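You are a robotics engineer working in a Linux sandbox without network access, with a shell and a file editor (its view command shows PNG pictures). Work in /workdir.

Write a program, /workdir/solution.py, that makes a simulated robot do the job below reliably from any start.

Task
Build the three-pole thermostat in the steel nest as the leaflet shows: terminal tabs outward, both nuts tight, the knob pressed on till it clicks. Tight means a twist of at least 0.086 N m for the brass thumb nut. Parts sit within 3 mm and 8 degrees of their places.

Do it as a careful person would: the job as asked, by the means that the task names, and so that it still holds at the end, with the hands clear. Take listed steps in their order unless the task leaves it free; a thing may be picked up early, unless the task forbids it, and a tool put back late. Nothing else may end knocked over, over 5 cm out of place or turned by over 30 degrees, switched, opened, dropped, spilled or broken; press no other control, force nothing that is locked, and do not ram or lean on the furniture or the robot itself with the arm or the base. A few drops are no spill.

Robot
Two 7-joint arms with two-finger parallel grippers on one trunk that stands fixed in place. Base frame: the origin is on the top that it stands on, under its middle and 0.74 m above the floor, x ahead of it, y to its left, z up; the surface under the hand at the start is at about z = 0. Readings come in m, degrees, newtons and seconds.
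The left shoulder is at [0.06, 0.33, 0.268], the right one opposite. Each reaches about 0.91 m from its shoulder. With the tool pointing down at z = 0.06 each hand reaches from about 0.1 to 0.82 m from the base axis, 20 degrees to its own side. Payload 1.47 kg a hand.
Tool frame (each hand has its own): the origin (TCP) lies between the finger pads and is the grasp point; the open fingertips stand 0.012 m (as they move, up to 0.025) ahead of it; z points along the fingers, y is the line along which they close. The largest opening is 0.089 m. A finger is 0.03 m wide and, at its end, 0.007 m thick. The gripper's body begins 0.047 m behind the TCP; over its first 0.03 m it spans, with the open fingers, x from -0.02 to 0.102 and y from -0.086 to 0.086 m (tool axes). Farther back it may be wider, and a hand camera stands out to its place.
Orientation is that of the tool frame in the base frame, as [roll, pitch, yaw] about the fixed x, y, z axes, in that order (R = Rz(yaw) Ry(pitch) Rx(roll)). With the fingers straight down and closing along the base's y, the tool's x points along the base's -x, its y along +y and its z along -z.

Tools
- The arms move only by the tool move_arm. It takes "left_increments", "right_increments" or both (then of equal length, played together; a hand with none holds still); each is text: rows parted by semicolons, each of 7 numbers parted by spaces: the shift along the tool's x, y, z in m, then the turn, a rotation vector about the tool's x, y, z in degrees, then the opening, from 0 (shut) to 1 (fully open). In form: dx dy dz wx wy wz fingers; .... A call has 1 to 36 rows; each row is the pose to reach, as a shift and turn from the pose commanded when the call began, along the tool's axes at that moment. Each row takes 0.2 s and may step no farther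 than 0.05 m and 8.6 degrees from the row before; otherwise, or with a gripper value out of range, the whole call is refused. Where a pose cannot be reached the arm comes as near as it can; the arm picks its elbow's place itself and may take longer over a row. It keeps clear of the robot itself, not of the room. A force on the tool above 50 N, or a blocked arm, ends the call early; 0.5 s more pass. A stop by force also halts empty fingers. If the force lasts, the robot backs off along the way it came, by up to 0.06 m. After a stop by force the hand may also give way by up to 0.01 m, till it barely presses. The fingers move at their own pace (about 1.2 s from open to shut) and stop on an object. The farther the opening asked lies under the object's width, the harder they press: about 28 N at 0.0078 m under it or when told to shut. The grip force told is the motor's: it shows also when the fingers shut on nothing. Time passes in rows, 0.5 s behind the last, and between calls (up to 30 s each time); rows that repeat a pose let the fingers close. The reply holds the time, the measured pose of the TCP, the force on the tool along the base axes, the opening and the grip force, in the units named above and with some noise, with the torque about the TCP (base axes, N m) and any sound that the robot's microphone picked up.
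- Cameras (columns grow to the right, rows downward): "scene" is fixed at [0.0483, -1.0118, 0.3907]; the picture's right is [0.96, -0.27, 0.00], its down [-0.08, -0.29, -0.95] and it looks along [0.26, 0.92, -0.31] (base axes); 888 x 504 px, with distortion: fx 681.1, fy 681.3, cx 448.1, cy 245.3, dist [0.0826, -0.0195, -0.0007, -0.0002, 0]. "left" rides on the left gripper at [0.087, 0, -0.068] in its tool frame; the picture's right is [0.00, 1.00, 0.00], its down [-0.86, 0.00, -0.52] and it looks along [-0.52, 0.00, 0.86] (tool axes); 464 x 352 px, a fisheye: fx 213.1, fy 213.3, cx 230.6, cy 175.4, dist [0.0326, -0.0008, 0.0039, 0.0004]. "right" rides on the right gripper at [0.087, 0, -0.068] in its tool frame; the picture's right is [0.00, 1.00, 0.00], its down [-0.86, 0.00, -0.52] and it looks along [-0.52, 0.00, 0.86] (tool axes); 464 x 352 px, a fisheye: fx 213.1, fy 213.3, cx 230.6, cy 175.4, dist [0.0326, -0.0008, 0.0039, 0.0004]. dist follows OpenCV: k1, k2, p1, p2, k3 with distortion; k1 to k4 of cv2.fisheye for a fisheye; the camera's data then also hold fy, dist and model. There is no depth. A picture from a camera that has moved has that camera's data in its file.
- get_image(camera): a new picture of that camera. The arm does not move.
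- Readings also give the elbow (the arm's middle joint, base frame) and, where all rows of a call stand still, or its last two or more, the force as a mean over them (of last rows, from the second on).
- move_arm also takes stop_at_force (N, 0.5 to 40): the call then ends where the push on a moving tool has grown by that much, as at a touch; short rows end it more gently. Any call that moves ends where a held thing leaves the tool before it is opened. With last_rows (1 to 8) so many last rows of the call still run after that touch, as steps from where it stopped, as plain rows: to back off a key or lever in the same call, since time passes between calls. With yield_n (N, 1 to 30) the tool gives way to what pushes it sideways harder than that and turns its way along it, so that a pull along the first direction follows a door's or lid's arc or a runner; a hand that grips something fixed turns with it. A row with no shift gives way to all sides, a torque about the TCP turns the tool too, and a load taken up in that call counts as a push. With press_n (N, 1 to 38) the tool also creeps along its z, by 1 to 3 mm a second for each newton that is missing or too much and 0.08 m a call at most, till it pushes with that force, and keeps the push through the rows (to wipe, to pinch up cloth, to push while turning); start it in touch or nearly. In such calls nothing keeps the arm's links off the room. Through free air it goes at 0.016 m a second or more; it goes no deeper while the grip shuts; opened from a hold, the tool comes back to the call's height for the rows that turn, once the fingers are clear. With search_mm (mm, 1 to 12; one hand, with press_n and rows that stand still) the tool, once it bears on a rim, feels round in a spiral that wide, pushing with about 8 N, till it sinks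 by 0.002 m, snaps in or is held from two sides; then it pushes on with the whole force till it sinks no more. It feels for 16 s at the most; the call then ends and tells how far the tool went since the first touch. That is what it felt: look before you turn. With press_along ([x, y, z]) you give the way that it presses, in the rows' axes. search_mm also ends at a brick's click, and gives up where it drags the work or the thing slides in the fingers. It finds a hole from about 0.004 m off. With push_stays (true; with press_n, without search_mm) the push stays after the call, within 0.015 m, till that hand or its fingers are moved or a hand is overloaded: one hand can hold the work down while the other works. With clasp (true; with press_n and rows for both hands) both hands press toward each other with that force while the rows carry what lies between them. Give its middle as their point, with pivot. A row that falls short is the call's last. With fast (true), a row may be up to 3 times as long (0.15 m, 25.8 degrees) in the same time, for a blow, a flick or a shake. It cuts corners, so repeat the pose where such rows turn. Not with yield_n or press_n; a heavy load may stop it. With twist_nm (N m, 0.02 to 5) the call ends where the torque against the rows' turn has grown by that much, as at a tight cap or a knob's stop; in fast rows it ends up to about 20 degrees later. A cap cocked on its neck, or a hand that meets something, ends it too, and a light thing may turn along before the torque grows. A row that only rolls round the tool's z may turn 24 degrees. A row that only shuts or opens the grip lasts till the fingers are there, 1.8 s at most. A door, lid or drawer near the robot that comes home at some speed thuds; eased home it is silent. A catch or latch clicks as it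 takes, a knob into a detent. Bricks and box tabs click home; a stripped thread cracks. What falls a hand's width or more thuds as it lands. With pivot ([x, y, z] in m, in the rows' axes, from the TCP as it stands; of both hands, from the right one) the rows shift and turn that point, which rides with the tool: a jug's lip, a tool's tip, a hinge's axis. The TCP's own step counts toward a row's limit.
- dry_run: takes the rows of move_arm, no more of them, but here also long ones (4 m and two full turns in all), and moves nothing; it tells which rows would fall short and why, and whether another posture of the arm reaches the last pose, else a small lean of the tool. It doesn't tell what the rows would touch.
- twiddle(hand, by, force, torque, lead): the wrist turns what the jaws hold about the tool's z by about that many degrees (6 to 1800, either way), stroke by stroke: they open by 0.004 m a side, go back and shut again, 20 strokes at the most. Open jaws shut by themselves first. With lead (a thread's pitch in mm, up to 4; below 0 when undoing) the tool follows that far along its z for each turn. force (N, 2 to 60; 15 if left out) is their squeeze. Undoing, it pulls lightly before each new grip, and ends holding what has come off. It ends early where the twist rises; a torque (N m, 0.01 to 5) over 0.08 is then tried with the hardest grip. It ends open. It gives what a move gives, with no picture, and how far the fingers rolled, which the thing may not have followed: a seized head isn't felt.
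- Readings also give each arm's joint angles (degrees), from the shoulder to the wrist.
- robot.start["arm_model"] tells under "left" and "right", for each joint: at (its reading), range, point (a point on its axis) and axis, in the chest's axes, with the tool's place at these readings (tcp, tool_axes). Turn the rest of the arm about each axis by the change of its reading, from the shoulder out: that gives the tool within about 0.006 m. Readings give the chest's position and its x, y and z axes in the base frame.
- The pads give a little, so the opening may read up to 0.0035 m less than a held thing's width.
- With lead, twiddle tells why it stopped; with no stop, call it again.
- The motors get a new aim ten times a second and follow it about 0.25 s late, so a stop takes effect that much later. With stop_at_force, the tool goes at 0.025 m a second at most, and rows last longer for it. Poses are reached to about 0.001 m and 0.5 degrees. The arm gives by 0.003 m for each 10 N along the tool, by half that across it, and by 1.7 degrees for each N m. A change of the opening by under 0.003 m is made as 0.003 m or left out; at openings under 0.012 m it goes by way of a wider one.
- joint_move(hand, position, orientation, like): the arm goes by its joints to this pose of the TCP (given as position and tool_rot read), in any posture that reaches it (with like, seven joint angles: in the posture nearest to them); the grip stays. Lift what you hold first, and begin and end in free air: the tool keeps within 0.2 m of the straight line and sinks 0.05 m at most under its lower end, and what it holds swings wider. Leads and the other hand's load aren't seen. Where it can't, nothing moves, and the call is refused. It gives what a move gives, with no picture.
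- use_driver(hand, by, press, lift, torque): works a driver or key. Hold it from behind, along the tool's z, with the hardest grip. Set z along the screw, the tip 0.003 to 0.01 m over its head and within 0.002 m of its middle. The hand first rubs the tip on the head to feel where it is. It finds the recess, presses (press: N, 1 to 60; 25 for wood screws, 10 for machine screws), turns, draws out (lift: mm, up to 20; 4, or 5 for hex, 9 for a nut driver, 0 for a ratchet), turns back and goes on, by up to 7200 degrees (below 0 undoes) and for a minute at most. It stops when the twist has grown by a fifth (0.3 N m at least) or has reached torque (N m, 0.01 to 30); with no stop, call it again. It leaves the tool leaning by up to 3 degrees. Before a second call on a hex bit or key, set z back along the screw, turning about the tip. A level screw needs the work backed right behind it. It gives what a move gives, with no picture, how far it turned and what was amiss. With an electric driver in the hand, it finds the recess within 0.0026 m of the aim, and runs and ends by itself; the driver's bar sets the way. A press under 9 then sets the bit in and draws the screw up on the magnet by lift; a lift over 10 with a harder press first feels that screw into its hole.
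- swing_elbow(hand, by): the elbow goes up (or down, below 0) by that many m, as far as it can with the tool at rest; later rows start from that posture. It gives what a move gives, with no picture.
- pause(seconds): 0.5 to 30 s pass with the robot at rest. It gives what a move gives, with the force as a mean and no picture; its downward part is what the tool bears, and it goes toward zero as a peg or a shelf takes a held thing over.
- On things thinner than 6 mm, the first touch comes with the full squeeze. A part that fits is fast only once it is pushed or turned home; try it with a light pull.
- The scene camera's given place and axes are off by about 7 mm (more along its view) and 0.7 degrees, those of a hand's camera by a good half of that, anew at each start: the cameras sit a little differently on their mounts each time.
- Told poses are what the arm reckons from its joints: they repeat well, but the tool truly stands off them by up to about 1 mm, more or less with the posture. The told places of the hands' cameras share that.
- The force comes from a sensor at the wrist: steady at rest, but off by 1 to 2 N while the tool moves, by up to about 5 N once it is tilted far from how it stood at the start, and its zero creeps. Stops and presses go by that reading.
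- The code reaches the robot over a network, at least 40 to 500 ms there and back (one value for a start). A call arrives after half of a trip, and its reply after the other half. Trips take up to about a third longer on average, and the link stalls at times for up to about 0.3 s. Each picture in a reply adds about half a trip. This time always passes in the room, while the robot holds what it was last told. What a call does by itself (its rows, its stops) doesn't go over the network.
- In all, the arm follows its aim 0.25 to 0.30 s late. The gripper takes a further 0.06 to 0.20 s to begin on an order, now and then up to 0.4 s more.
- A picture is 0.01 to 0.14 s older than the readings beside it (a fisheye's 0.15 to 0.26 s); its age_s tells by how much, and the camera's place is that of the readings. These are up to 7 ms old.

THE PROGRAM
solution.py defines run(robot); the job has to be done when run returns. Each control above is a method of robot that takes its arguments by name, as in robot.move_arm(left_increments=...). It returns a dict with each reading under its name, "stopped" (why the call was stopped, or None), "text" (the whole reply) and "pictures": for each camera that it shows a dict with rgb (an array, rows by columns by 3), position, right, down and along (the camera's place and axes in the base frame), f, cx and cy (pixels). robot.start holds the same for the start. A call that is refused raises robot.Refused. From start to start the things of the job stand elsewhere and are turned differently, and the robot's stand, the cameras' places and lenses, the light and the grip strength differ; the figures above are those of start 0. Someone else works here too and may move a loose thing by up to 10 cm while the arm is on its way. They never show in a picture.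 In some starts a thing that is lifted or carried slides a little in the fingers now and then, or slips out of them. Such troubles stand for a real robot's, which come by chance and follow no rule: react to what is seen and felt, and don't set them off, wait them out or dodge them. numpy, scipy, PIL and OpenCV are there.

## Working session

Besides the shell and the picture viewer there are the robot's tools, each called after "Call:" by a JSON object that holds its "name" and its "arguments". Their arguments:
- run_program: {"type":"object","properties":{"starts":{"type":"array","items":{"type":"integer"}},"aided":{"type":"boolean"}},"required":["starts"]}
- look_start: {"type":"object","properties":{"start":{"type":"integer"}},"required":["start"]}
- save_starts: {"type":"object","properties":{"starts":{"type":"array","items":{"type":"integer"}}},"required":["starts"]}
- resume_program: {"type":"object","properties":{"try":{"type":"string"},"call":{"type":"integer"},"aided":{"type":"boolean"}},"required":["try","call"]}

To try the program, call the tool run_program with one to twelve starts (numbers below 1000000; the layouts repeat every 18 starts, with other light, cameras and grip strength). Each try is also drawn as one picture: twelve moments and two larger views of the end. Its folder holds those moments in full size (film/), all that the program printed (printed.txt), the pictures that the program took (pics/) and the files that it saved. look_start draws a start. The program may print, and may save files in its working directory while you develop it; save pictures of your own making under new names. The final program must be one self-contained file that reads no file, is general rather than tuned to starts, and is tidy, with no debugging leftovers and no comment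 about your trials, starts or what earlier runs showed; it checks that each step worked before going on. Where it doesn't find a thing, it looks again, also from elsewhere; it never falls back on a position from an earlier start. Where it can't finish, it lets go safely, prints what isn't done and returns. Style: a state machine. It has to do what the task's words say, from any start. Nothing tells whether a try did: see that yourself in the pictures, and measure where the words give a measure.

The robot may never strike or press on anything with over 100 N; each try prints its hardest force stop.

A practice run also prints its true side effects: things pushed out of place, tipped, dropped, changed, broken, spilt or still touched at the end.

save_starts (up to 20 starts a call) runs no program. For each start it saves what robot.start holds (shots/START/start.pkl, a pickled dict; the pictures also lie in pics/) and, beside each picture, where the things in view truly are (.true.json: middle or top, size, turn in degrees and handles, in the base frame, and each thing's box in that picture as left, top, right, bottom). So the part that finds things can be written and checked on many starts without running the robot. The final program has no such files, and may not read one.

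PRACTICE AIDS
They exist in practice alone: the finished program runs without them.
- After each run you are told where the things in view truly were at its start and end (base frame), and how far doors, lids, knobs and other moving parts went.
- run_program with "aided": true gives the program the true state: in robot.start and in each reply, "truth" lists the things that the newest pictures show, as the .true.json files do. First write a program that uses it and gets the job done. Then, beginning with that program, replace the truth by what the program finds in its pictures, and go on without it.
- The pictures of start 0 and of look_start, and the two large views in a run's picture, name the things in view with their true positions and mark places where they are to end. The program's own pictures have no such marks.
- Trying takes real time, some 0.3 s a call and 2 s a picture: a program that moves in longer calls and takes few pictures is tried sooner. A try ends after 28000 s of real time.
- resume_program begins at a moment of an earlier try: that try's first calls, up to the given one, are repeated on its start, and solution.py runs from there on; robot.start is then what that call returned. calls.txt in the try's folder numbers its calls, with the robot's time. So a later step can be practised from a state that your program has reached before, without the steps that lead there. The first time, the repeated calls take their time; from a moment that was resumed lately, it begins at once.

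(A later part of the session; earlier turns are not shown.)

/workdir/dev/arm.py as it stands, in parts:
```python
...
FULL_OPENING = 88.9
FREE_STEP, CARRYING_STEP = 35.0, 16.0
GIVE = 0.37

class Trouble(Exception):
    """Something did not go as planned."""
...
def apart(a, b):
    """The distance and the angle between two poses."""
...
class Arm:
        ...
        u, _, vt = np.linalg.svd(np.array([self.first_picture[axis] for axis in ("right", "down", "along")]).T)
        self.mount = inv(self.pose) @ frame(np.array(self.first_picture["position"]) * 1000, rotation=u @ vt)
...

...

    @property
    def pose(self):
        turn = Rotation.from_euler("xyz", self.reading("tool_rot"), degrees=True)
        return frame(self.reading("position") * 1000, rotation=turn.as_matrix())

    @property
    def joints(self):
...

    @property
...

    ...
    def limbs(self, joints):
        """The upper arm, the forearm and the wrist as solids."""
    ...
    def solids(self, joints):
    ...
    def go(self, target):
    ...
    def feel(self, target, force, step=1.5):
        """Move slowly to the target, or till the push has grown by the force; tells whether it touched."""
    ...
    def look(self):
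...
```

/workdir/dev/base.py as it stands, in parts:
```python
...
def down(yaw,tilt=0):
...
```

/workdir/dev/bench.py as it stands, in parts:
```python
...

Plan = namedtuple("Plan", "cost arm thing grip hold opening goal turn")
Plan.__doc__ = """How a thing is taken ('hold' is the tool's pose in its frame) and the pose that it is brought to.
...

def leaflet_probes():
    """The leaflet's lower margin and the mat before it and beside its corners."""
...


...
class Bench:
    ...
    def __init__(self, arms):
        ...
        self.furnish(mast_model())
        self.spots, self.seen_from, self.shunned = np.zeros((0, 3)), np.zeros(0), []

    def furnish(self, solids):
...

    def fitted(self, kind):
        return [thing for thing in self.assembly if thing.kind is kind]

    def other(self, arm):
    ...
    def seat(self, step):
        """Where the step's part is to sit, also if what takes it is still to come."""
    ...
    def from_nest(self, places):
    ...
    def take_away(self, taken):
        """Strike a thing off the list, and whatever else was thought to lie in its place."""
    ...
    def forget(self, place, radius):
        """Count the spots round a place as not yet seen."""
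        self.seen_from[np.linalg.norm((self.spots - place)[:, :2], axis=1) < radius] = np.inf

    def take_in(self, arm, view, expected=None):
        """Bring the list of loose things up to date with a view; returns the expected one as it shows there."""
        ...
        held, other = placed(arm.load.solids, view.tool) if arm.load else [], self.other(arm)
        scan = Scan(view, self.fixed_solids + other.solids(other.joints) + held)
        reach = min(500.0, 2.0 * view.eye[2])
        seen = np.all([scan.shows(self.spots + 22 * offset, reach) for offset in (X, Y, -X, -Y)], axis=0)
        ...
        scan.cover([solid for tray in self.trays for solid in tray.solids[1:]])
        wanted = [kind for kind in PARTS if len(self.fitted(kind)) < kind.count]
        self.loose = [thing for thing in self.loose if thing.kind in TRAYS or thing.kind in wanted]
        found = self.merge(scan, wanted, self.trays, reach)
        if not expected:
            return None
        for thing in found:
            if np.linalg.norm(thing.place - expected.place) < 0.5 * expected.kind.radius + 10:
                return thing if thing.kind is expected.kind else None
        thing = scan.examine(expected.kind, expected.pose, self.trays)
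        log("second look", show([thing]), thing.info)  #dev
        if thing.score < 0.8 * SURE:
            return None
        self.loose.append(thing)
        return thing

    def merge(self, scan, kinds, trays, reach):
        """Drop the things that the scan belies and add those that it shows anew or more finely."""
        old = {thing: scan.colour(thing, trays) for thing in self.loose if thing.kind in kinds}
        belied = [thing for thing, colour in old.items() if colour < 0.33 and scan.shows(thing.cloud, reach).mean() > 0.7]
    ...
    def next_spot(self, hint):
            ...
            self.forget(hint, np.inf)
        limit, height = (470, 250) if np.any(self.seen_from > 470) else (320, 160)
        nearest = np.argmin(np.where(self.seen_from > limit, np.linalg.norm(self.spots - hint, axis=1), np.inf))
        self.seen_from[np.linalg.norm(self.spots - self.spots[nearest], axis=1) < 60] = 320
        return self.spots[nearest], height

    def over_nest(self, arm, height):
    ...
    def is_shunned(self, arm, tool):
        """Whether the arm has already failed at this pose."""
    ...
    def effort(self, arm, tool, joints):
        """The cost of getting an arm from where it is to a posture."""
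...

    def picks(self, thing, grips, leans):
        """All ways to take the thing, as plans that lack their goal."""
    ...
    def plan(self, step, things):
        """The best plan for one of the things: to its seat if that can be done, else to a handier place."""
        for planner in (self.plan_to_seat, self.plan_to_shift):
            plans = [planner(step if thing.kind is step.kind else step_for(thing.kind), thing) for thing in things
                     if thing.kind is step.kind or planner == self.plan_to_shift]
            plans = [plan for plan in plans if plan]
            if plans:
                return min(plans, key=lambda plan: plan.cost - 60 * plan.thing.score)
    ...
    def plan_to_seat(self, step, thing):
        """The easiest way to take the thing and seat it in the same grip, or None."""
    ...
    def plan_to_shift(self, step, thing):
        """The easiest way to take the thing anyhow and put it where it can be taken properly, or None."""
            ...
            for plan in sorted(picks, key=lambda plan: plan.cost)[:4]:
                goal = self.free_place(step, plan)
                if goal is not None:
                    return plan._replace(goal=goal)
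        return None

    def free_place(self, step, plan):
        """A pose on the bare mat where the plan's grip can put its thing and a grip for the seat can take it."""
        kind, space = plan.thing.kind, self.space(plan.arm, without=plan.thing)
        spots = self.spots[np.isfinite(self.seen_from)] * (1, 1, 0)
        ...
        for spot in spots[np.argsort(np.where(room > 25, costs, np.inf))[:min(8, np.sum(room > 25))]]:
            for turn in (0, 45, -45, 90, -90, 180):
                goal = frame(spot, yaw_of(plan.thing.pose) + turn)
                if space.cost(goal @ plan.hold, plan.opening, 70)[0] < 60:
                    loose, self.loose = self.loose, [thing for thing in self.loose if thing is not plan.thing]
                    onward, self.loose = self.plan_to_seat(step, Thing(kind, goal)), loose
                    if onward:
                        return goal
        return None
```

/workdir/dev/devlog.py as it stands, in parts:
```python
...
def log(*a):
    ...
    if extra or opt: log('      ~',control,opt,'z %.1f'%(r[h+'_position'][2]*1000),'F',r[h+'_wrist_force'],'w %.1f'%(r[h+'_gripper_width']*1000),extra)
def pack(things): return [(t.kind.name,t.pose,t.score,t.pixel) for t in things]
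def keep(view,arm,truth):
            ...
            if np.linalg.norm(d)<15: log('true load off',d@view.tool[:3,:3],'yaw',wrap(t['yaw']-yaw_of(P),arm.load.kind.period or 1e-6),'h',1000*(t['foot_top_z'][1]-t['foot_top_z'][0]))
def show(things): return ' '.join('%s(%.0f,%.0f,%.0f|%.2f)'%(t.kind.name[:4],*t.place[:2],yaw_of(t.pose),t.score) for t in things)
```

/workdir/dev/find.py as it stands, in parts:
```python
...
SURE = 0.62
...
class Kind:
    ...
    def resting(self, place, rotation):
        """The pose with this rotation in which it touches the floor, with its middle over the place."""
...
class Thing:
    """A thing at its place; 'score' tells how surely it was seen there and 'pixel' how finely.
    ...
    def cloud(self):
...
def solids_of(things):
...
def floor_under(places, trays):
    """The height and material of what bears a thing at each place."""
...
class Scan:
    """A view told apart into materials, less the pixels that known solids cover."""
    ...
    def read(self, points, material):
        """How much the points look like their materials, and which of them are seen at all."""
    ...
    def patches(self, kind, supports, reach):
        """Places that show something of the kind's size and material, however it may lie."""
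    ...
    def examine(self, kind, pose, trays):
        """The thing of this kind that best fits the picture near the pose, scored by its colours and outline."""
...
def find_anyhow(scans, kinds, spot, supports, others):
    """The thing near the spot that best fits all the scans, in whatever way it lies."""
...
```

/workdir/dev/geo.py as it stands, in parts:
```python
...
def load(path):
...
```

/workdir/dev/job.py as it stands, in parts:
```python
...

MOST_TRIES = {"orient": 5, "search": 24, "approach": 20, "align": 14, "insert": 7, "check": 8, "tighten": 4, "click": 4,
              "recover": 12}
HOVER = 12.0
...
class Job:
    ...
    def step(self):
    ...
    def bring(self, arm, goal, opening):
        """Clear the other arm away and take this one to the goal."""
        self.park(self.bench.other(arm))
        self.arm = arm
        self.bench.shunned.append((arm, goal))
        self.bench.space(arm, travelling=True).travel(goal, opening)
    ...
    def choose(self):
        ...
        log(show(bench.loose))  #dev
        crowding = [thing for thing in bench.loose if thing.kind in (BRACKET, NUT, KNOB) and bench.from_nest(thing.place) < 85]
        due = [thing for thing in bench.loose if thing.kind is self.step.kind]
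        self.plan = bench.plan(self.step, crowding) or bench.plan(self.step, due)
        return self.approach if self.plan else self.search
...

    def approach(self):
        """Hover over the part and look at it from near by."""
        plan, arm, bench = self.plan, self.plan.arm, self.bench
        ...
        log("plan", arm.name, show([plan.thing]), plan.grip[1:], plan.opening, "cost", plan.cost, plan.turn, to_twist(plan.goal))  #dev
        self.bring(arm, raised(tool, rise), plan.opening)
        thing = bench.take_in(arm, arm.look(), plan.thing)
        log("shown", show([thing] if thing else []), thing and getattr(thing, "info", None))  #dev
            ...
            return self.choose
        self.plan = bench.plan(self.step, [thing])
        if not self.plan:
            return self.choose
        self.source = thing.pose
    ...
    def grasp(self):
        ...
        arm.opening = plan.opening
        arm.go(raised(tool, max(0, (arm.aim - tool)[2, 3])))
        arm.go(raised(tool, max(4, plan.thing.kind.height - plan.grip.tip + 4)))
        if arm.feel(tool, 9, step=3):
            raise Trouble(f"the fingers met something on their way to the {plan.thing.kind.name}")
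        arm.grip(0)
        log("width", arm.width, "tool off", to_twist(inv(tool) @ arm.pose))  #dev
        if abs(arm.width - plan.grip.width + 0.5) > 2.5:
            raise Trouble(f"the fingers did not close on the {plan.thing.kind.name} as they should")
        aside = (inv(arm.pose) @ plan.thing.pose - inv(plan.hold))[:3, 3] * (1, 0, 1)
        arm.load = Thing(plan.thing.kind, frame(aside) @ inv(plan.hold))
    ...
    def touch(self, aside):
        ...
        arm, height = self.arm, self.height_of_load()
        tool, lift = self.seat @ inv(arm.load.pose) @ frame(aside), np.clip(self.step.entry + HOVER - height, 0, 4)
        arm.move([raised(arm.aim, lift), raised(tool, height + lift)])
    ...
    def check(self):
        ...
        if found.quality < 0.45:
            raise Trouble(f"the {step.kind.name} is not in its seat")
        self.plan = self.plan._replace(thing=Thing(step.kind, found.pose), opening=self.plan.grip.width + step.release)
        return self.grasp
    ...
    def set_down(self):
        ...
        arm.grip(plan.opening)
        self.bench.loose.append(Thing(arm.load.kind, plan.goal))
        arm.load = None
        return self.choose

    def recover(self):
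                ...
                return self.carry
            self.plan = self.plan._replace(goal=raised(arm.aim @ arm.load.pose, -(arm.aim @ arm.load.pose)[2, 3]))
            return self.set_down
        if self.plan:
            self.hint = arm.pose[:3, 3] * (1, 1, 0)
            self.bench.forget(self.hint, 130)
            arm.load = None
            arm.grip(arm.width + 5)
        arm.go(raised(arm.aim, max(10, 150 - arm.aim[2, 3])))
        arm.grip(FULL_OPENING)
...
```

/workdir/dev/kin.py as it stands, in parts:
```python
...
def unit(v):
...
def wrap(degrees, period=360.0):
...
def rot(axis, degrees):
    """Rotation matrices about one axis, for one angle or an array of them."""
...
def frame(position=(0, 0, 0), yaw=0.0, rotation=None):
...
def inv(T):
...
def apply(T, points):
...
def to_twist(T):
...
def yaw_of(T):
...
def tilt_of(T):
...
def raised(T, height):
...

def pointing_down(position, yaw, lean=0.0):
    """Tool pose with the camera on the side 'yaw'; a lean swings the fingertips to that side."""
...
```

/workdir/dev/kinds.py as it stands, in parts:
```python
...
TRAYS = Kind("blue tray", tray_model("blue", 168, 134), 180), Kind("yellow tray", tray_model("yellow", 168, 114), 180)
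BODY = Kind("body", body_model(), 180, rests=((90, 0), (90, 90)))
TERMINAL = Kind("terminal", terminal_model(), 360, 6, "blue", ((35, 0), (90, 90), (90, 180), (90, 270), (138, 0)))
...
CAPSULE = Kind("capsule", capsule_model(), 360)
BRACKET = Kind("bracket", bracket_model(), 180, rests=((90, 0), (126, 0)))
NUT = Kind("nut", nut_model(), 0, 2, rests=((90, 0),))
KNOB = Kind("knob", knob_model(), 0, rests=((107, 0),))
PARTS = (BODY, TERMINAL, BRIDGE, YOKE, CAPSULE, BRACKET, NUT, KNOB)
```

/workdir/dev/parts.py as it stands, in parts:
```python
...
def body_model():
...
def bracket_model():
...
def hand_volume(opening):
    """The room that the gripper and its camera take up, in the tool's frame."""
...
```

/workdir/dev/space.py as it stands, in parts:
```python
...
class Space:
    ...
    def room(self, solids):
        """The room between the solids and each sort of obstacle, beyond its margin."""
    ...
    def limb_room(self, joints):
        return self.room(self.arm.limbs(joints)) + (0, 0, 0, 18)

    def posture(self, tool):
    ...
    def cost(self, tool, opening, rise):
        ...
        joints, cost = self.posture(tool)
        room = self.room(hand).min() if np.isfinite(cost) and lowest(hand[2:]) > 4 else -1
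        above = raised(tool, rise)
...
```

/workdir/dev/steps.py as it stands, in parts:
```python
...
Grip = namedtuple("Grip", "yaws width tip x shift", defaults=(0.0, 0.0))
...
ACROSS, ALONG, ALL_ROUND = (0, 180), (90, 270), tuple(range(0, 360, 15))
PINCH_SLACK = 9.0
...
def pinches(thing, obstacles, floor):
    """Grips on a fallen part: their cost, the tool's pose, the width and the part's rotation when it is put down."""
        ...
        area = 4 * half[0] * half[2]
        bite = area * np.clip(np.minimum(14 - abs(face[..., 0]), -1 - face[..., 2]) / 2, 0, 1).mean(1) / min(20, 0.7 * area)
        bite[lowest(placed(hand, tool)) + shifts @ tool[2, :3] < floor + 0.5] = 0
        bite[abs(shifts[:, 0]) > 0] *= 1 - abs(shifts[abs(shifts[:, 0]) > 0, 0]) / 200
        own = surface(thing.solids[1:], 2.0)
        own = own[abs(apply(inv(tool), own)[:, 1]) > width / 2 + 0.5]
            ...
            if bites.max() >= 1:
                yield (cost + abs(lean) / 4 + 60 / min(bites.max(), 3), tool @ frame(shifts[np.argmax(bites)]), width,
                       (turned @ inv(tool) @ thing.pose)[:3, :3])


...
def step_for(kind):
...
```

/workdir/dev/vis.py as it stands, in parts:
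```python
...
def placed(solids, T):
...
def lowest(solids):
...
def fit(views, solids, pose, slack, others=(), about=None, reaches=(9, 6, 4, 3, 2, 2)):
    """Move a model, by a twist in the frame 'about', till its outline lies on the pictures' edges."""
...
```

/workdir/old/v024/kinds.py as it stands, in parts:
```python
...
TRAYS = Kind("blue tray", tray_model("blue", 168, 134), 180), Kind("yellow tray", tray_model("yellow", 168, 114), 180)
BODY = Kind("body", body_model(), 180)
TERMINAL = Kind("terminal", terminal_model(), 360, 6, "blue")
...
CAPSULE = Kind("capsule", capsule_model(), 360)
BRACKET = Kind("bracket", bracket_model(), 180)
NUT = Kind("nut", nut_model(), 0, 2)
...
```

```bash
cd /workdir/dev; cat > /tmp/sub.py <<'EOF'
def sub(path, pairs):
    s=open(path).read()
    for a,b in pairs:
        assert s.count(a)==1, (path, s.count(a), a[:70])
        s=s.replace(a,b)
    open(path,'w').write(s)
def between(path, start, end, new):
    s=open(path).read(); a=s.index(start); b=s.index(end,a) if end else len(s)
    open(path,'w').write(s[:a]+new+s[b:])
EOF
PYTHONPATH=/tmp python - <<'EOF'
from sub import *
sub('kinds.py',[('body_model(), 180, rests=((90, 0), (90, 90)))','body_model(), 180)'),('bracket_model(), 180, rests=((90, 0), (126, 0)))','bracket_model(), 180)')])
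sub('steps.py',[('''                yield (cost + abs(lean) / 4 + 60 / min(bites.max(), 3), tool @ frame(shifts[np.argmax(bites)]), width,
                       (turned @ inv(tool) @ thing.pose)[:3, :3])
''','''                cost += abs(lean) / 4 + 60 * abs(across[2]) + 60 / min(bites.max(), 3)
                yield cost, tool @ frame(shifts[np.argmax(bites)]), width, (turned @ inv(tool) @ thing.pose)[:3, :3]
'''),
('''        bite[abs(shifts[:, 0]) > 0] *= 1 - abs(shifts[abs(shifts[:, 0]) > 0, 0]) / 200
''',''),
('''-1 - face[..., 2]) / 2, 0, 1).mean(1) / min(20, 0.7 * area)
''','''-1 - face[..., 2]) / 2, 0, 1).mean(1)
        bite *= (1 - np.linalg.norm(shifts - 5 * Z, axis=1) / 200) / min(20, 0.7 * area)
''')])
sub('space.py',[('''        return self.room(self.arm.limbs(joints)) + (0, 0, 0, 18)
''','''        limbs = self.arm.limbs(joints)
        return np.minimum(self.room(limbs), (lowest(limbs), 99, 99, 99)) + (0, 0, 0, 18)
'''),
('if np.isfinite(cost) and lowest(hand[2:]) > 4 else -1','if np.isfinite(cost) and lowest(hand[:2]) > 0 and lowest(hand[2:]) > 2 else -1')])
sub('kin.py',[('''def pointing_down(''','''def drawn_back(tool, distance):
    """The tool's pose moved upward in the plane of its pads."""
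    return frame(distance * unit(Z - tool[2, 1] * tool[:3, 1])) @ tool


def pointing_down(''')])
sub('bench.py',[
('''        self.spots, self.seen_from, self.shunned = np.zeros((0, 3)), np.zeros(0), []
''','''        self.spots, self.seen_from = np.zeros((0, 3)), np.zeros(0)
        self.shunned, self.upsets, self.inspected = [], [], []
'''),
('''def leaflet_probes():''','''def is_near(places, others, distance):
    """Whether the place, or each of the places, lies within the distance of any of the others."""
    offsets = places[..., None, :2] - np.reshape(others, (-1, 3))[:, :2]
    return np.any(np.linalg.norm(offsets, axis=-1) < distance, axis=-1)


def leaflet_probes():'''),
('''    def fitted(self, kind):
''','''    @property
    def wanted(self):
        return [kind for kind in PARTS if len(self.fitted(kind)) < kind.count]

    def fitted(self, kind):
'''),
('''    def take_in(self, arm, view, expected=None):''','''    def upset(self, place):
        """Note that things round this place may have fallen over."""
        self.upsets.append(place)
        self.inspected.clear()
        self.forget(place, UPSET_RADIUS)

    def doubts(self, thing):
        """Whether a part needs a look from several sides before it is taken."""
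        return not thing.score or (thing.score < CLEAR and thing.kind in PARTS and not thing.fallen and
                                   is_near(thing.place, self.upsets, UPSET_RADIUS) and not is_near(thing.place, self.inspected, 6))

    def is_missing(self, kind):
        return len(self.fitted(kind)) + sum(thing.kind is kind and not self.doubts(thing) for thing in self.loose) < kind.count

    def suspects(self, kind):
        """The doubtful things that might be a missing part of this kind."""
        return [thing for thing in self.loose if self.doubts(thing) and self.is_missing(kind)
                and thing.kind.solids[0].material == kind.solids[0].material]

    def take_in(self, arm, view, expected=None):'''),
('''        scan = Scan(view, self.fixed_solids + other.solids(other.joints) + held)
''','''        in_the_way = other.solids(other.joints) + held
        scan = Scan(view, self.fixed_solids + in_the_way + solids_of([thing for thing in self.loose if thing.fallen]))
'''),
('''        wanted = [kind for kind in PARTS if len(self.fitted(kind)) < kind.count]
        self.loose = [thing for thing in self.loose if thing.kind in TRAYS or thing.kind in wanted]
        found = self.merge(scan, wanted, self.trays, reach)
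        if not expected:
            return None
        for thing in found:
            if np.linalg.norm(thing.place - expected.place) < 0.5 * expected.kind.radius + 10:
                return thing if thing.kind is expected.kind else None
        thing = scan.examine(expected.kind, expected.pose, self.trays)
        log("second look", show([thing]), thing.info)  #dev
        if thing.score < 0.8 * SURE:
            return None
        self.loose.append(thing)
        return thing
''','''        self.loose = [thing for thing in self.loose if thing.kind in TRAYS or thing.kind in self.wanted]
        found = self.merge(scan, self.wanted, self.trays, reach)
        shown = expected and self.find_again(scan, expected, found)
        if self.upsets:
            self.add_patches(view, in_the_way, reach)
        return shown

    def find_again(self, scan, expected, found):
        for thing in found:
            if np.linalg.norm(thing.place - expected.place) < 0.5 * expected.kind.radius + 10:
                return thing if thing.kind is expected.kind else None
        thing = scan.examine(expected.kind, expected.pose, self.trays)
        log("second look", show([thing]), thing.info)  #dev
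        if thing.score < 0.8 * SURE:
            return None
        self.loose.append(thing)
        return thing

    def add_patches(self, view, in_the_way, reach):
        """List whatever looks like a missing part and is not known yet, as a doubtful thing."""
        parts = [thing for thing in self.loose if thing.kind in PARTS]
        scan = Scan(view, self.furniture + in_the_way + solids_of([thing for thing in parts if not self.doubts(thing)]))
        for kind in filter(self.is_missing, self.wanted):
            for place in scan.patches(kind, self.trays + self.assembly, reach):
                known = self.inspected + [apply(thing.pose, thing.kind.middle) for thing in self.loose if thing.kind in PARTS]
                if is_near(place, self.spots, 110) and not is_near(place, known, 0.5 * kind.radius + 5):
                    self.loose.append(Thing(kind, frame(place), 0.0))

    def study(self, suspect, views):
        """Replace a doubtful thing by what the views show at its place."""
        spot, supports = suspect.place, self.trays + self.assembly
        self.loose = [thing for thing in self.loose
                      if thing.kind in TRAYS or thing.fallen or not is_near(thing.place, [spot], 6 + 8 * self.doubts(thing))]
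        others = solids_of([thing for thing in self.loose if thing.kind in PARTS and not self.doubts(thing)])
        kinds = [kind for kind in self.wanted if kind.solids[0].material == suspect.kind.solids[0].material]
        thing = views and find_anyhow([Scan(view, others) for view in views], kinds, spot, supports, others + solids_of(supports))
        log("studied", show([suspect]), len(views), thing and (show([thing]), tilt_of(thing.pose).round(), apply(thing.pose, thing.kind.middle)))  #dev
        if not thing or thing.score < 0.55:
            self.inspected.append(spot)
            self.loose += [suspect] * (suspect.score > 0.75)
            return
        floor = floor_under(thing.place[None], self.trays)[0][0]
        thing.fallen, thing.pixel = tilt_of(thing.pose) > 6.5 or thing.place[2] > floor + 3, 0.7
        if not thing.fallen:
            thing.pose = frame((*apply(thing.pose, thing.kind.middle)[:2], floor), yaw_of(thing.pose))
        self.take_away(thing)
        self.loose.append(thing)
        self.inspected.append(thing.place)

    def still_lies(self, thing, view):
        """Whether the view shows the fallen thing in its place, which is then corrected; if not, it becomes doubtful."""
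        others = solids_of([other for other in self.loose + self.assembly if other is not thing and other.score])
        found = fit([view], thing.kind.solids, thing.pose, (1, 1, 0.01, 0.01, 0.01, 1), others, reaches=(4, 3, 2, 2))
        log("lies", to_twist(inv(frame(thing.place)) @ found.pose @ inv(thing.pose) @ frame(thing.place)), found.quality, found.count)  #dev
        if found.quality < 0.45:
            self.loose.remove(thing)
            self.suspect(thing.kind, thing.pose)
        thing.pose = found.pose
        return found.quality >= 0.45

    def suspect(self, kind, pose):
        """List a doubtful thing where a part in this pose would come to rest."""
        place = np.array([*apply(pose, kind.middle)[:2], max(0, apply(pose, kind.cloud)[:, 2].min())])
        self.loose.append(Thing(kind, frame(place), 0.0))
'''),
('for thing in self.loose if thing.kind in kinds}','for thing in self.loose if thing.kind in kinds and not thing.fallen}'),
('''        limit, height = (470, 250) if np.any(self.seen_from > 470) else (320, 160)
        nearest = np.argmin(np.where(self.seen_from > limit, np.linalg.norm(self.spots - hint, axis=1), np.inf))
        self.seen_from[np.linalg.norm(self.spots - self.spots[nearest], axis=1) < 60] = 320
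        return self.spots[nearest], height
''','''        closely = is_near(self.spots, self.upsets, UPSET_RADIUS) | np.all(self.seen_from <= 470)
        unseen = self.seen_from > np.where(closely, 320, 470)
        nearest = np.argmin(np.where(unseen, np.linalg.norm(self.spots - hint, axis=1), np.inf))
        self.seen_from[is_near(self.spots, [self.spots[nearest]], 60)] = 320
        return self.spots[nearest], 160 if closely[nearest] else 250
'''),
('''        self.seen_from[np.linalg.norm((self.spots - place)[:, :2], axis=1) < radius] = np.inf
''','''        self.seen_from[is_near(self.spots, [place], radius)] = np.inf
'''),
('''    def picks(self, thing''','''    def close_up(self, spot, eyes):
        """An arm and a pose from which it sees the spot from near by and from another side than the eyes, or None."""
        options = []
        for arm in self.arms:
            space = self.space(arm)
            for yaw, lean, distance in product(range(0, 360, 20), (-20, 0), (65, 120)):
                tool = pointing_down(spot + 5 * Z, yaw, lean) @ frame((0, 0, -distance))
                cost, joints = space.cost(tool, FULL_OPENING, 0)
                turn = min([120] + [abs(wrap(yaw - np.degrees(np.arctan2(*(eye - spot)[1::-1])))) for eye in eyes])
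                if np.isfinite(cost) and turn > 30 and not self.is_shunned(arm, tool):
                    options.append((cost + 2 * self.effort(arm, tool, joints) + lean + distance - turn, arm, tool))
        return min(options, key=lambda option: option[0])[1:] if options else None

    def picks(self, thing'''),
('''        for planner in (self.plan_to_seat, self.plan_to_shift):
            plans = [planner(step if thing.kind is step.kind else step_for(thing.kind), thing) for thing in things
                     if thing.kind is step.kind or planner == self.plan_to_shift]
            plans = [plan for plan in plans if plan]
''','''        standing, fallen = ([thing for thing in things if thing.fallen == flag] for flag in (False, True))
        for plans in ((self.plan_to_seat(step, thing) for thing in standing if thing.kind is step.kind),
                      (self.plan_to_shift(step if thing.kind is step.kind else step_for(thing.kind), thing) for thing in standing),
                      map(self.plan_to_right, fallen)):
            plans = [plan for plan in plans if plan]
'''),
('''                goal = self.free_place(step, plan)
                if goal is not None:
                    return plan._replace(goal=goal)
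        return None
''','''                for goal in self.free_places(plan, thing.pose[:3, :3]):
                    loose, self.loose = self.loose, [other for other in self.loose if other is not thing]
                    onward, self.loose = self.plan_to_seat(step, Thing(thing.kind, goal)), loose
                    if onward:
                        return plan._replace(goal=goal)
        return None

    def plan_to_right(self, thing):
        """The easiest way to take a fallen thing and put it on the bare mat, upright if that can be done; or None."""
        spaces, options = [self.space(arm, without=thing) for arm in self.arms], []
        floor = floor_under(thing.place[None], self.trays)[0][0]
        for (cost, tool, width, rotation), space in product(pinches(thing, spaces[0].things, floor), spaces):
            grip, arm = Grip(ALL_ROUND, width, 0), space.arm
            awkward, joints = space.cost(tool, width + PINCH_SLACK, 50)
            if np.isfinite(awkward) and not self.is_shunned(arm, tool):
                cost += awkward / 2 + self.effort(arm, tool, joints)
                options.append((Plan(cost, arm, thing, grip, inv(thing.pose) @ tool, width + PINCH_SLACK, None, None), rotation))
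        for plan, rotation in sorted(options, key=lambda option: option[0].cost)[:12]:
            for goal in self.free_places(plan, rotation):
                return plan._replace(goal=goal)
        return None
'''),
('''    def free_place(self, step, plan):
        """A pose on the bare mat where the plan's grip can put its thing and a grip for the seat can take it."""
''','''    def free_places(self, plan, rotation):
        """Poses on the bare mat, the handiest first, in which the plan's grip can put its thing down."""
'''),
('''            for turn in (0, 45, -45, 90, -90, 180):
                goal = frame(spot, yaw_of(plan.thing.pose) + turn)
                if space.cost(goal @ plan.hold, plan.opening, 70)[0] < 60:
                    loose, self.loose = self.loose, [thing for thing in self.loose if thing is not plan.thing]
                    onward, self.loose = self.plan_to_seat(step, Thing(kind, goal)), loose
                    if onward:
                        return goal
        return None
''','''            goals = [kind.resting(spot, rot(Z, turn) @ rotation) for turn in range(-135, 181, 45)]
            options = [(space.cost(goal @ plan.hold, plan.opening, 70)[0] + apart(goal, plan.thing.pose)[1] / 10, goal) for goal in goals]
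            yield from (goal for cost, goal in sorted(options, key=lambda option: option[0]) if cost < 75)
'''),
('''Plan = namedtuple(''','''CLEAR, UPSET_RADIUS = 0.85, 200.0

Plan = namedtuple('''),
])
sub('job.py',[
('"check": 8, "tighten": 4, "click": 4,\n              "recover": 12}','"check": 8, "tighten": 4, "click": 4,\n              "inspect": 16, "recover": 12}'),
('''        crowding = [thing for thing in bench.loose if thing.kind in (BRACKET, NUT, KNOB) and bench.from_nest(thing.place) < 85]
        due = [thing for thing in bench.loose if thing.kind is self.step.kind]
''','''        if bench.suspects(self.step.kind):
            return self.inspect
        known = [thing for thing in bench.loose if not bench.doubts(thing)]
        crowding = [thing for thing in known if bench.from_nest(thing.place) < 85
                    and (thing.fallen or thing.kind in (BRACKET, NUT, KNOB))]
        due = [thing for thing in known if thing.kind is self.step.kind]
'''),
('''    def approach(self):
''','''    def inspect(self):
        """Look at a doubtful thing from three sides, to learn what it is and how it lies."""
        bench, views = self.bench, []
        suspect = min(bench.suspects(self.step.kind), key=lambda thing: np.linalg.norm(thing.place - bench.upsets[-1]))
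        while len(views) < 3 and (viewpoint := bench.close_up(suspect.place, [view.eye for view in views])):
            self.bring(*viewpoint, FULL_OPENING)
            views.append(self.arm.look())
            bench.take_in(self.arm, views[-1])
        bench.study(suspect, views)
        return self.choose

    def approach(self):
'''),
('''        self.bring(arm, raised(tool, rise), plan.opening)
        thing = bench''','''        self.bring(arm, drawn_back(tool, rise), plan.opening)
        if plan.thing.fallen:
            self.source = plan.goal
            return self.grasp if bench.still_lies(plan.thing, arm.look()) else self.choose
        thing = bench'''),
('''        self.plan = bench.plan(self.step, [thing])
        if not self.plan:
''','''        self.plan = None if bench.doubts(thing) else bench.plan(self.step, [thing])
        if not self.plan:
'''),
('''        arm.go(raised(tool, max(0, (arm.aim - tool)[2, 3])))
        arm.go(raised(tool, max(4, plan.thing.kind.height - plan.grip.tip + 4)))
        if arm.feel(tool, 9, step=3):
            raise Trouble(f"the fingers met something on their way to the {plan.thing.kind.name}")
        arm.grip(0)
        log("width", arm.width, "tool off", to_twist(inv(tool) @ arm.pose))  #dev
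        if abs(arm.width - plan.grip.width + 0.5) > 2.5:
            raise Trouble(f"the fingers did not close on the {plan.thing.kind.name} as they should")
''','''        arm.go(drawn_back(tool, max(0, (arm.aim - tool)[2, 3])))
        arm.go(drawn_back(tool, max(4, plan.thing.cloud[:, 2].max() + 4 - lowest(placed(hand_volume(plan.opening), tool)))))
        blocked = arm.feel(tool, 9, step=3) and apart(arm.pose, tool)[0] > 2.5
        if not blocked:
            arm.grip(0)
        log("width", arm.width, "tool off", to_twist(inv(tool) @ arm.pose))  #dev
        if blocked or abs(arm.width - plan.grip.width + 0.5) > 2.5:
            self.bench.shunned.append((arm, tool))
            self.bench.upset(plan.thing.place)
            self.bench.take_away(plan.thing)
            self.bench.suspect(plan.thing.kind, plan.thing.pose)
            raise Trouble(f"the fingers did not get hold of the {plan.thing.kind.name}")
'''),
('''            raise Trouble(f"the {step.kind.name} is not in its seat")
''','''            bench.upset(self.seat[:3, 3])
            raise Trouble(f"the {step.kind.name} is not in its seat")
'''),
('''        self.bench.loose.append(Thing(arm.load.kind, plan.goal))
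        arm.load = None
''','''        if plan.thing.fallen:
            self.bench.suspect(arm.load.kind, plan.goal)
        else:
            self.bench.loose.append(Thing(arm.load.kind, plan.goal))
        arm.load = None
'''),
('''            self.plan = self.plan._replace(goal=raised(arm.aim @ arm.load.pose, -(arm.aim @ arm.load.pose)[2, 3]))
            return self.set_down
        if self.plan:
            self.hint = arm.pose[:3, 3] * (1, 1, 0)
            self.bench.forget(self.hint, 130)
            arm.load = None
            arm.grip(arm.width + 5)
''','''            held = arm.aim @ arm.load.pose
            self.plan = self.plan._replace(goal=arm.load.kind.resting(held[:3, 3] * (1, 1, 0), held[:3, :3]))
            return self.set_down
        if arm.load:
            self.hint, arm.load = arm.pose[:3, 3] * (1, 1, 0), None
            self.bench.upset(self.hint)
            self.bench.shunned.clear()
        arm.grip(arm.width + 5)
'''),
('''        self.arm = arm
        self.bench.shunned.append''','''        self.arm = arm
        self.bench.shunned.append'''),
])
sub('arm.py',[('GIVE = 0.37','GIVE = 0.5')])
sub('job.py',[('self.step.entry + HOVER - height, 0, 4)','self.step.entry + HOVER - height, 0, 5)')])
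sub('devlog.py',[("def pack(things): return [(t.kind.name,t.pose,t.score,t.pixel) for t in things]","def pack(things): return [(t.kind.name,t.pose,t.score,t.pixel,t.fallen) for t in things]"),
("'%s(%.0f,%.0f,%.0f|%.2f)'%(t.kind.name[:4],","'%s(%.0f,%.0f,%.0f|%.2f)'%(t.kind.name[:4]+'*'*int(t.fallen),")])
EOF
cat fake.py | head -60
```

```text
import sys; sys.path.insert(0,'/workdir/dev')
from tools import *
import job as J, bench as B
from job import *
class Fake:
    class Refused(Exception): pass
    def __init__(s,n):
        s.start=pickle.load(open(f'/workdir/shots/{n}/start.pkl','rb')); s.r=dict(s.start); s.r['text']=''; s.r['stopped']=None
        s.ch={h:Chain(s.start['arm_model'][h],np.array(s.start['chest position'])*1000) for h in('left','right')}; s.t=0
    def T(s,h): return frame(np.array(s.r[h+'_position'])*1000,rotation=Rotation.from_euler('xyz',s.r[h+'_tool_rot'],degrees=True).as_matrix())
    def set(s,h,T,q=None):
        s.r=dict(s.r); s.r[h+'_position']=T[:3,3]/1000; s.r[h+'_tool_rot']=Rotation.from_matrix(T[:3,:3]).as_euler('xyz',degrees=True)
        if q is not None: s.r[h+'_joint angles']=q
    def move_arm(s,**k):
        h='left' if 'left_increments' in k else 'right'; rows=np.array([r.split() for r in k[h+'_increments'].split(';')],float); T0=s.T(h); last=np.zeros(6)
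        q=np.array(s.r[h+'_joint angles']); P=frame()
        for r in rows:
            D=from_twist(r[:6]*(1000,1000,1000,1,1,1)); d,a=apart(P,D); P=D
            if d>50 or a>8.6: raise s.Refused('step %.1f %.1f'%(d,a))
            if d+a>1e-3:
                Q=s.ch[h].postures(T0@D,np.arange(-170,171.,2))
                if len(Q): q=Q[np.argmin(np.linalg.norm(Q-q,axis=1)+0.3*posture_cost(Q))]
                else: print('   unreachable row',h,(T0@D)[:3,3].round())
        s.set(h,T0@D,q); s.t+=0.2*len(rows)+0.7; s.r['time']=s.t
        s.r[h+'_gripper_width']=max(rows[-1,6]*0.0889,s.width/1000 if rows[-1,6]==0 else 0); return s.r
    def joint_move(s,hand,position,orientation,like):
        s.set(hand,s.ch[hand].forward(np.array(like)),np.array(like)); s.swings+=1; return s.r
class Test(Job):
    def orient(s):
        s.bench.lay_out(*FURN[s.n]); s.bench.loose=[Thing(KINDS[k],P) for k,P in layout(s.n)]; s.bench.seen_from[:]=100
        s.bench.take_in=lambda arm,view,e=None: e
        for a in s.arms: a.look=lambda: None
        return s.calibrate
    def calibrate(s):
        for a in sorted(s.arms,key=lambda arm: np.linalg.norm(arm.pose[:3, 3] - s.bench.nest.place)):
            s.bring(a,s.bench.over_nest(a,250),88.9); s.bring(a,s.bench.over_nest(a,50),88.9)
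        s.uncalibrated=[]; return s.choose
    def search(s): s.notes.append('NOPLAN '+s.step.name); s.todo[0]=s.step; s.seat=s.bench.fitted(s.step.base)[0].pose@s.step.seat; s.bench.loose=[t for t in s.bench.loose if t is not next((t for t in s.bench.loose if t.kind is s.step.kind),None)]; return s.check
    def grasp(s):
        s.link.robot.width=s.plan.grip.width; p=s.plan
        s.notes.append('%s%s%d%s'%(s.step.name[:2],p.arm.name[0].upper(),p.cost,'' if p.turn is not None else '*shift(%d,%d)'%tuple(p.goal[:2,3])))
        return super().grasp()
    def locate_load(s,*a,**k): pass
    def align(s): s.seat=s.plan.goal; s.arm.go(s.seat@s.plan.hold); s.arm.grip(s.plan.grip.width+s.step.release); s.arm.load=None; s.arm.go(raised(s.arm.aim,20)); return s.check
    def check(s):
        s.bench.assembly.append(Thing(s.step.kind,s.seat)); s.todo.pop(0); s.tries.clear(); return s.choose
FURN=pickle.load(open('/workdir/dev/furn.pkl','rb'))
if __name__=='__main__':
    verbose='-v' in sys.argv; DEV['save']=False
    for n in [int(a) for a in sys.argv[1:] if a!='-v']:
        t=time.time(); r=Fake(n); r.swings=0; r.width=0; j=Test(r); j.n=n; j.notes=[]; DEV['job']=j; DEV['file']=sys.stdout if verbose else None
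        j.run(j.orient); print(n,'t%.0f cpu%.0f sw%d'%(r.t,time.time()-t,r.swings),*j.notes,flush=True)
```

```bash
cd /workdir/dev; wc -l *.py; cat build.py; ls /workdir/runs | tail -5
```

```text
   188 arm.py
    27 base.py
    40 base2.py
   407 bench.py
    19 build.py
    19 dbg.py
    31 devlog.py
    28 dropdata.py
   120 exp1.py
    24 exp2.py
    23 exp3.py
    48 exph.py
    31 f1.py
    38 f2.py
    49 f3.py
    43 f4.py
    15 f5.py
    52 fake.py
   297 find.py
    81 fitgeo.py
    38 geo.py
   400 job.py
   140 kin.py
    13 kinds.py
    15 mont.py
   125 parts.py
   128 space.py
   108 steps.py
    46 tools.py
    20 tpatch.py
     8 tpinch.py
    15 truth.py
    40 tstray.py
   307 vis.py
    56 xdrop.py
    39 xnut.py
    29 xself.py
     6 xshort.py
  3113 total
"""python build.py [final | resume PATH]"""
import sys,re
mode=sys.argv[1] if len(sys.argv)>1 else 'dev'
mods='kin devlog vis parts find kinds arm space steps bench job'.split()
if mode=='final': mods.remove('devlog')
if mode=='exp': mods.append(sys.argv[2])
imports=[];body=[]
for m in mods:
    keep=[]
    for l in open(f'/workdir/dev/{m}.py').read().split('\n'):
        if re.match(r'from \w+ import \*',l) or mode=='final' and l.endswith('#dev'): continue
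        if re.match(r'(import |from \S+ import )',l):
            if l not in imports: imports.append(l)
            continue
        keep.append(l)
    body.append('\n'.join(keep).strip('\n'))
head=''
if mode!='final': body.insert(0,'RESUME = %r'%(sys.argv[2] if mode=='resume' else None))
open('/workdir/solution.py','w').write(head+'\n'.join(imports)+'\n\n'+'\n\n\n'.join(body)+'\n')
025_start1
025_start2
025_start4
025_start7
025_start8
```

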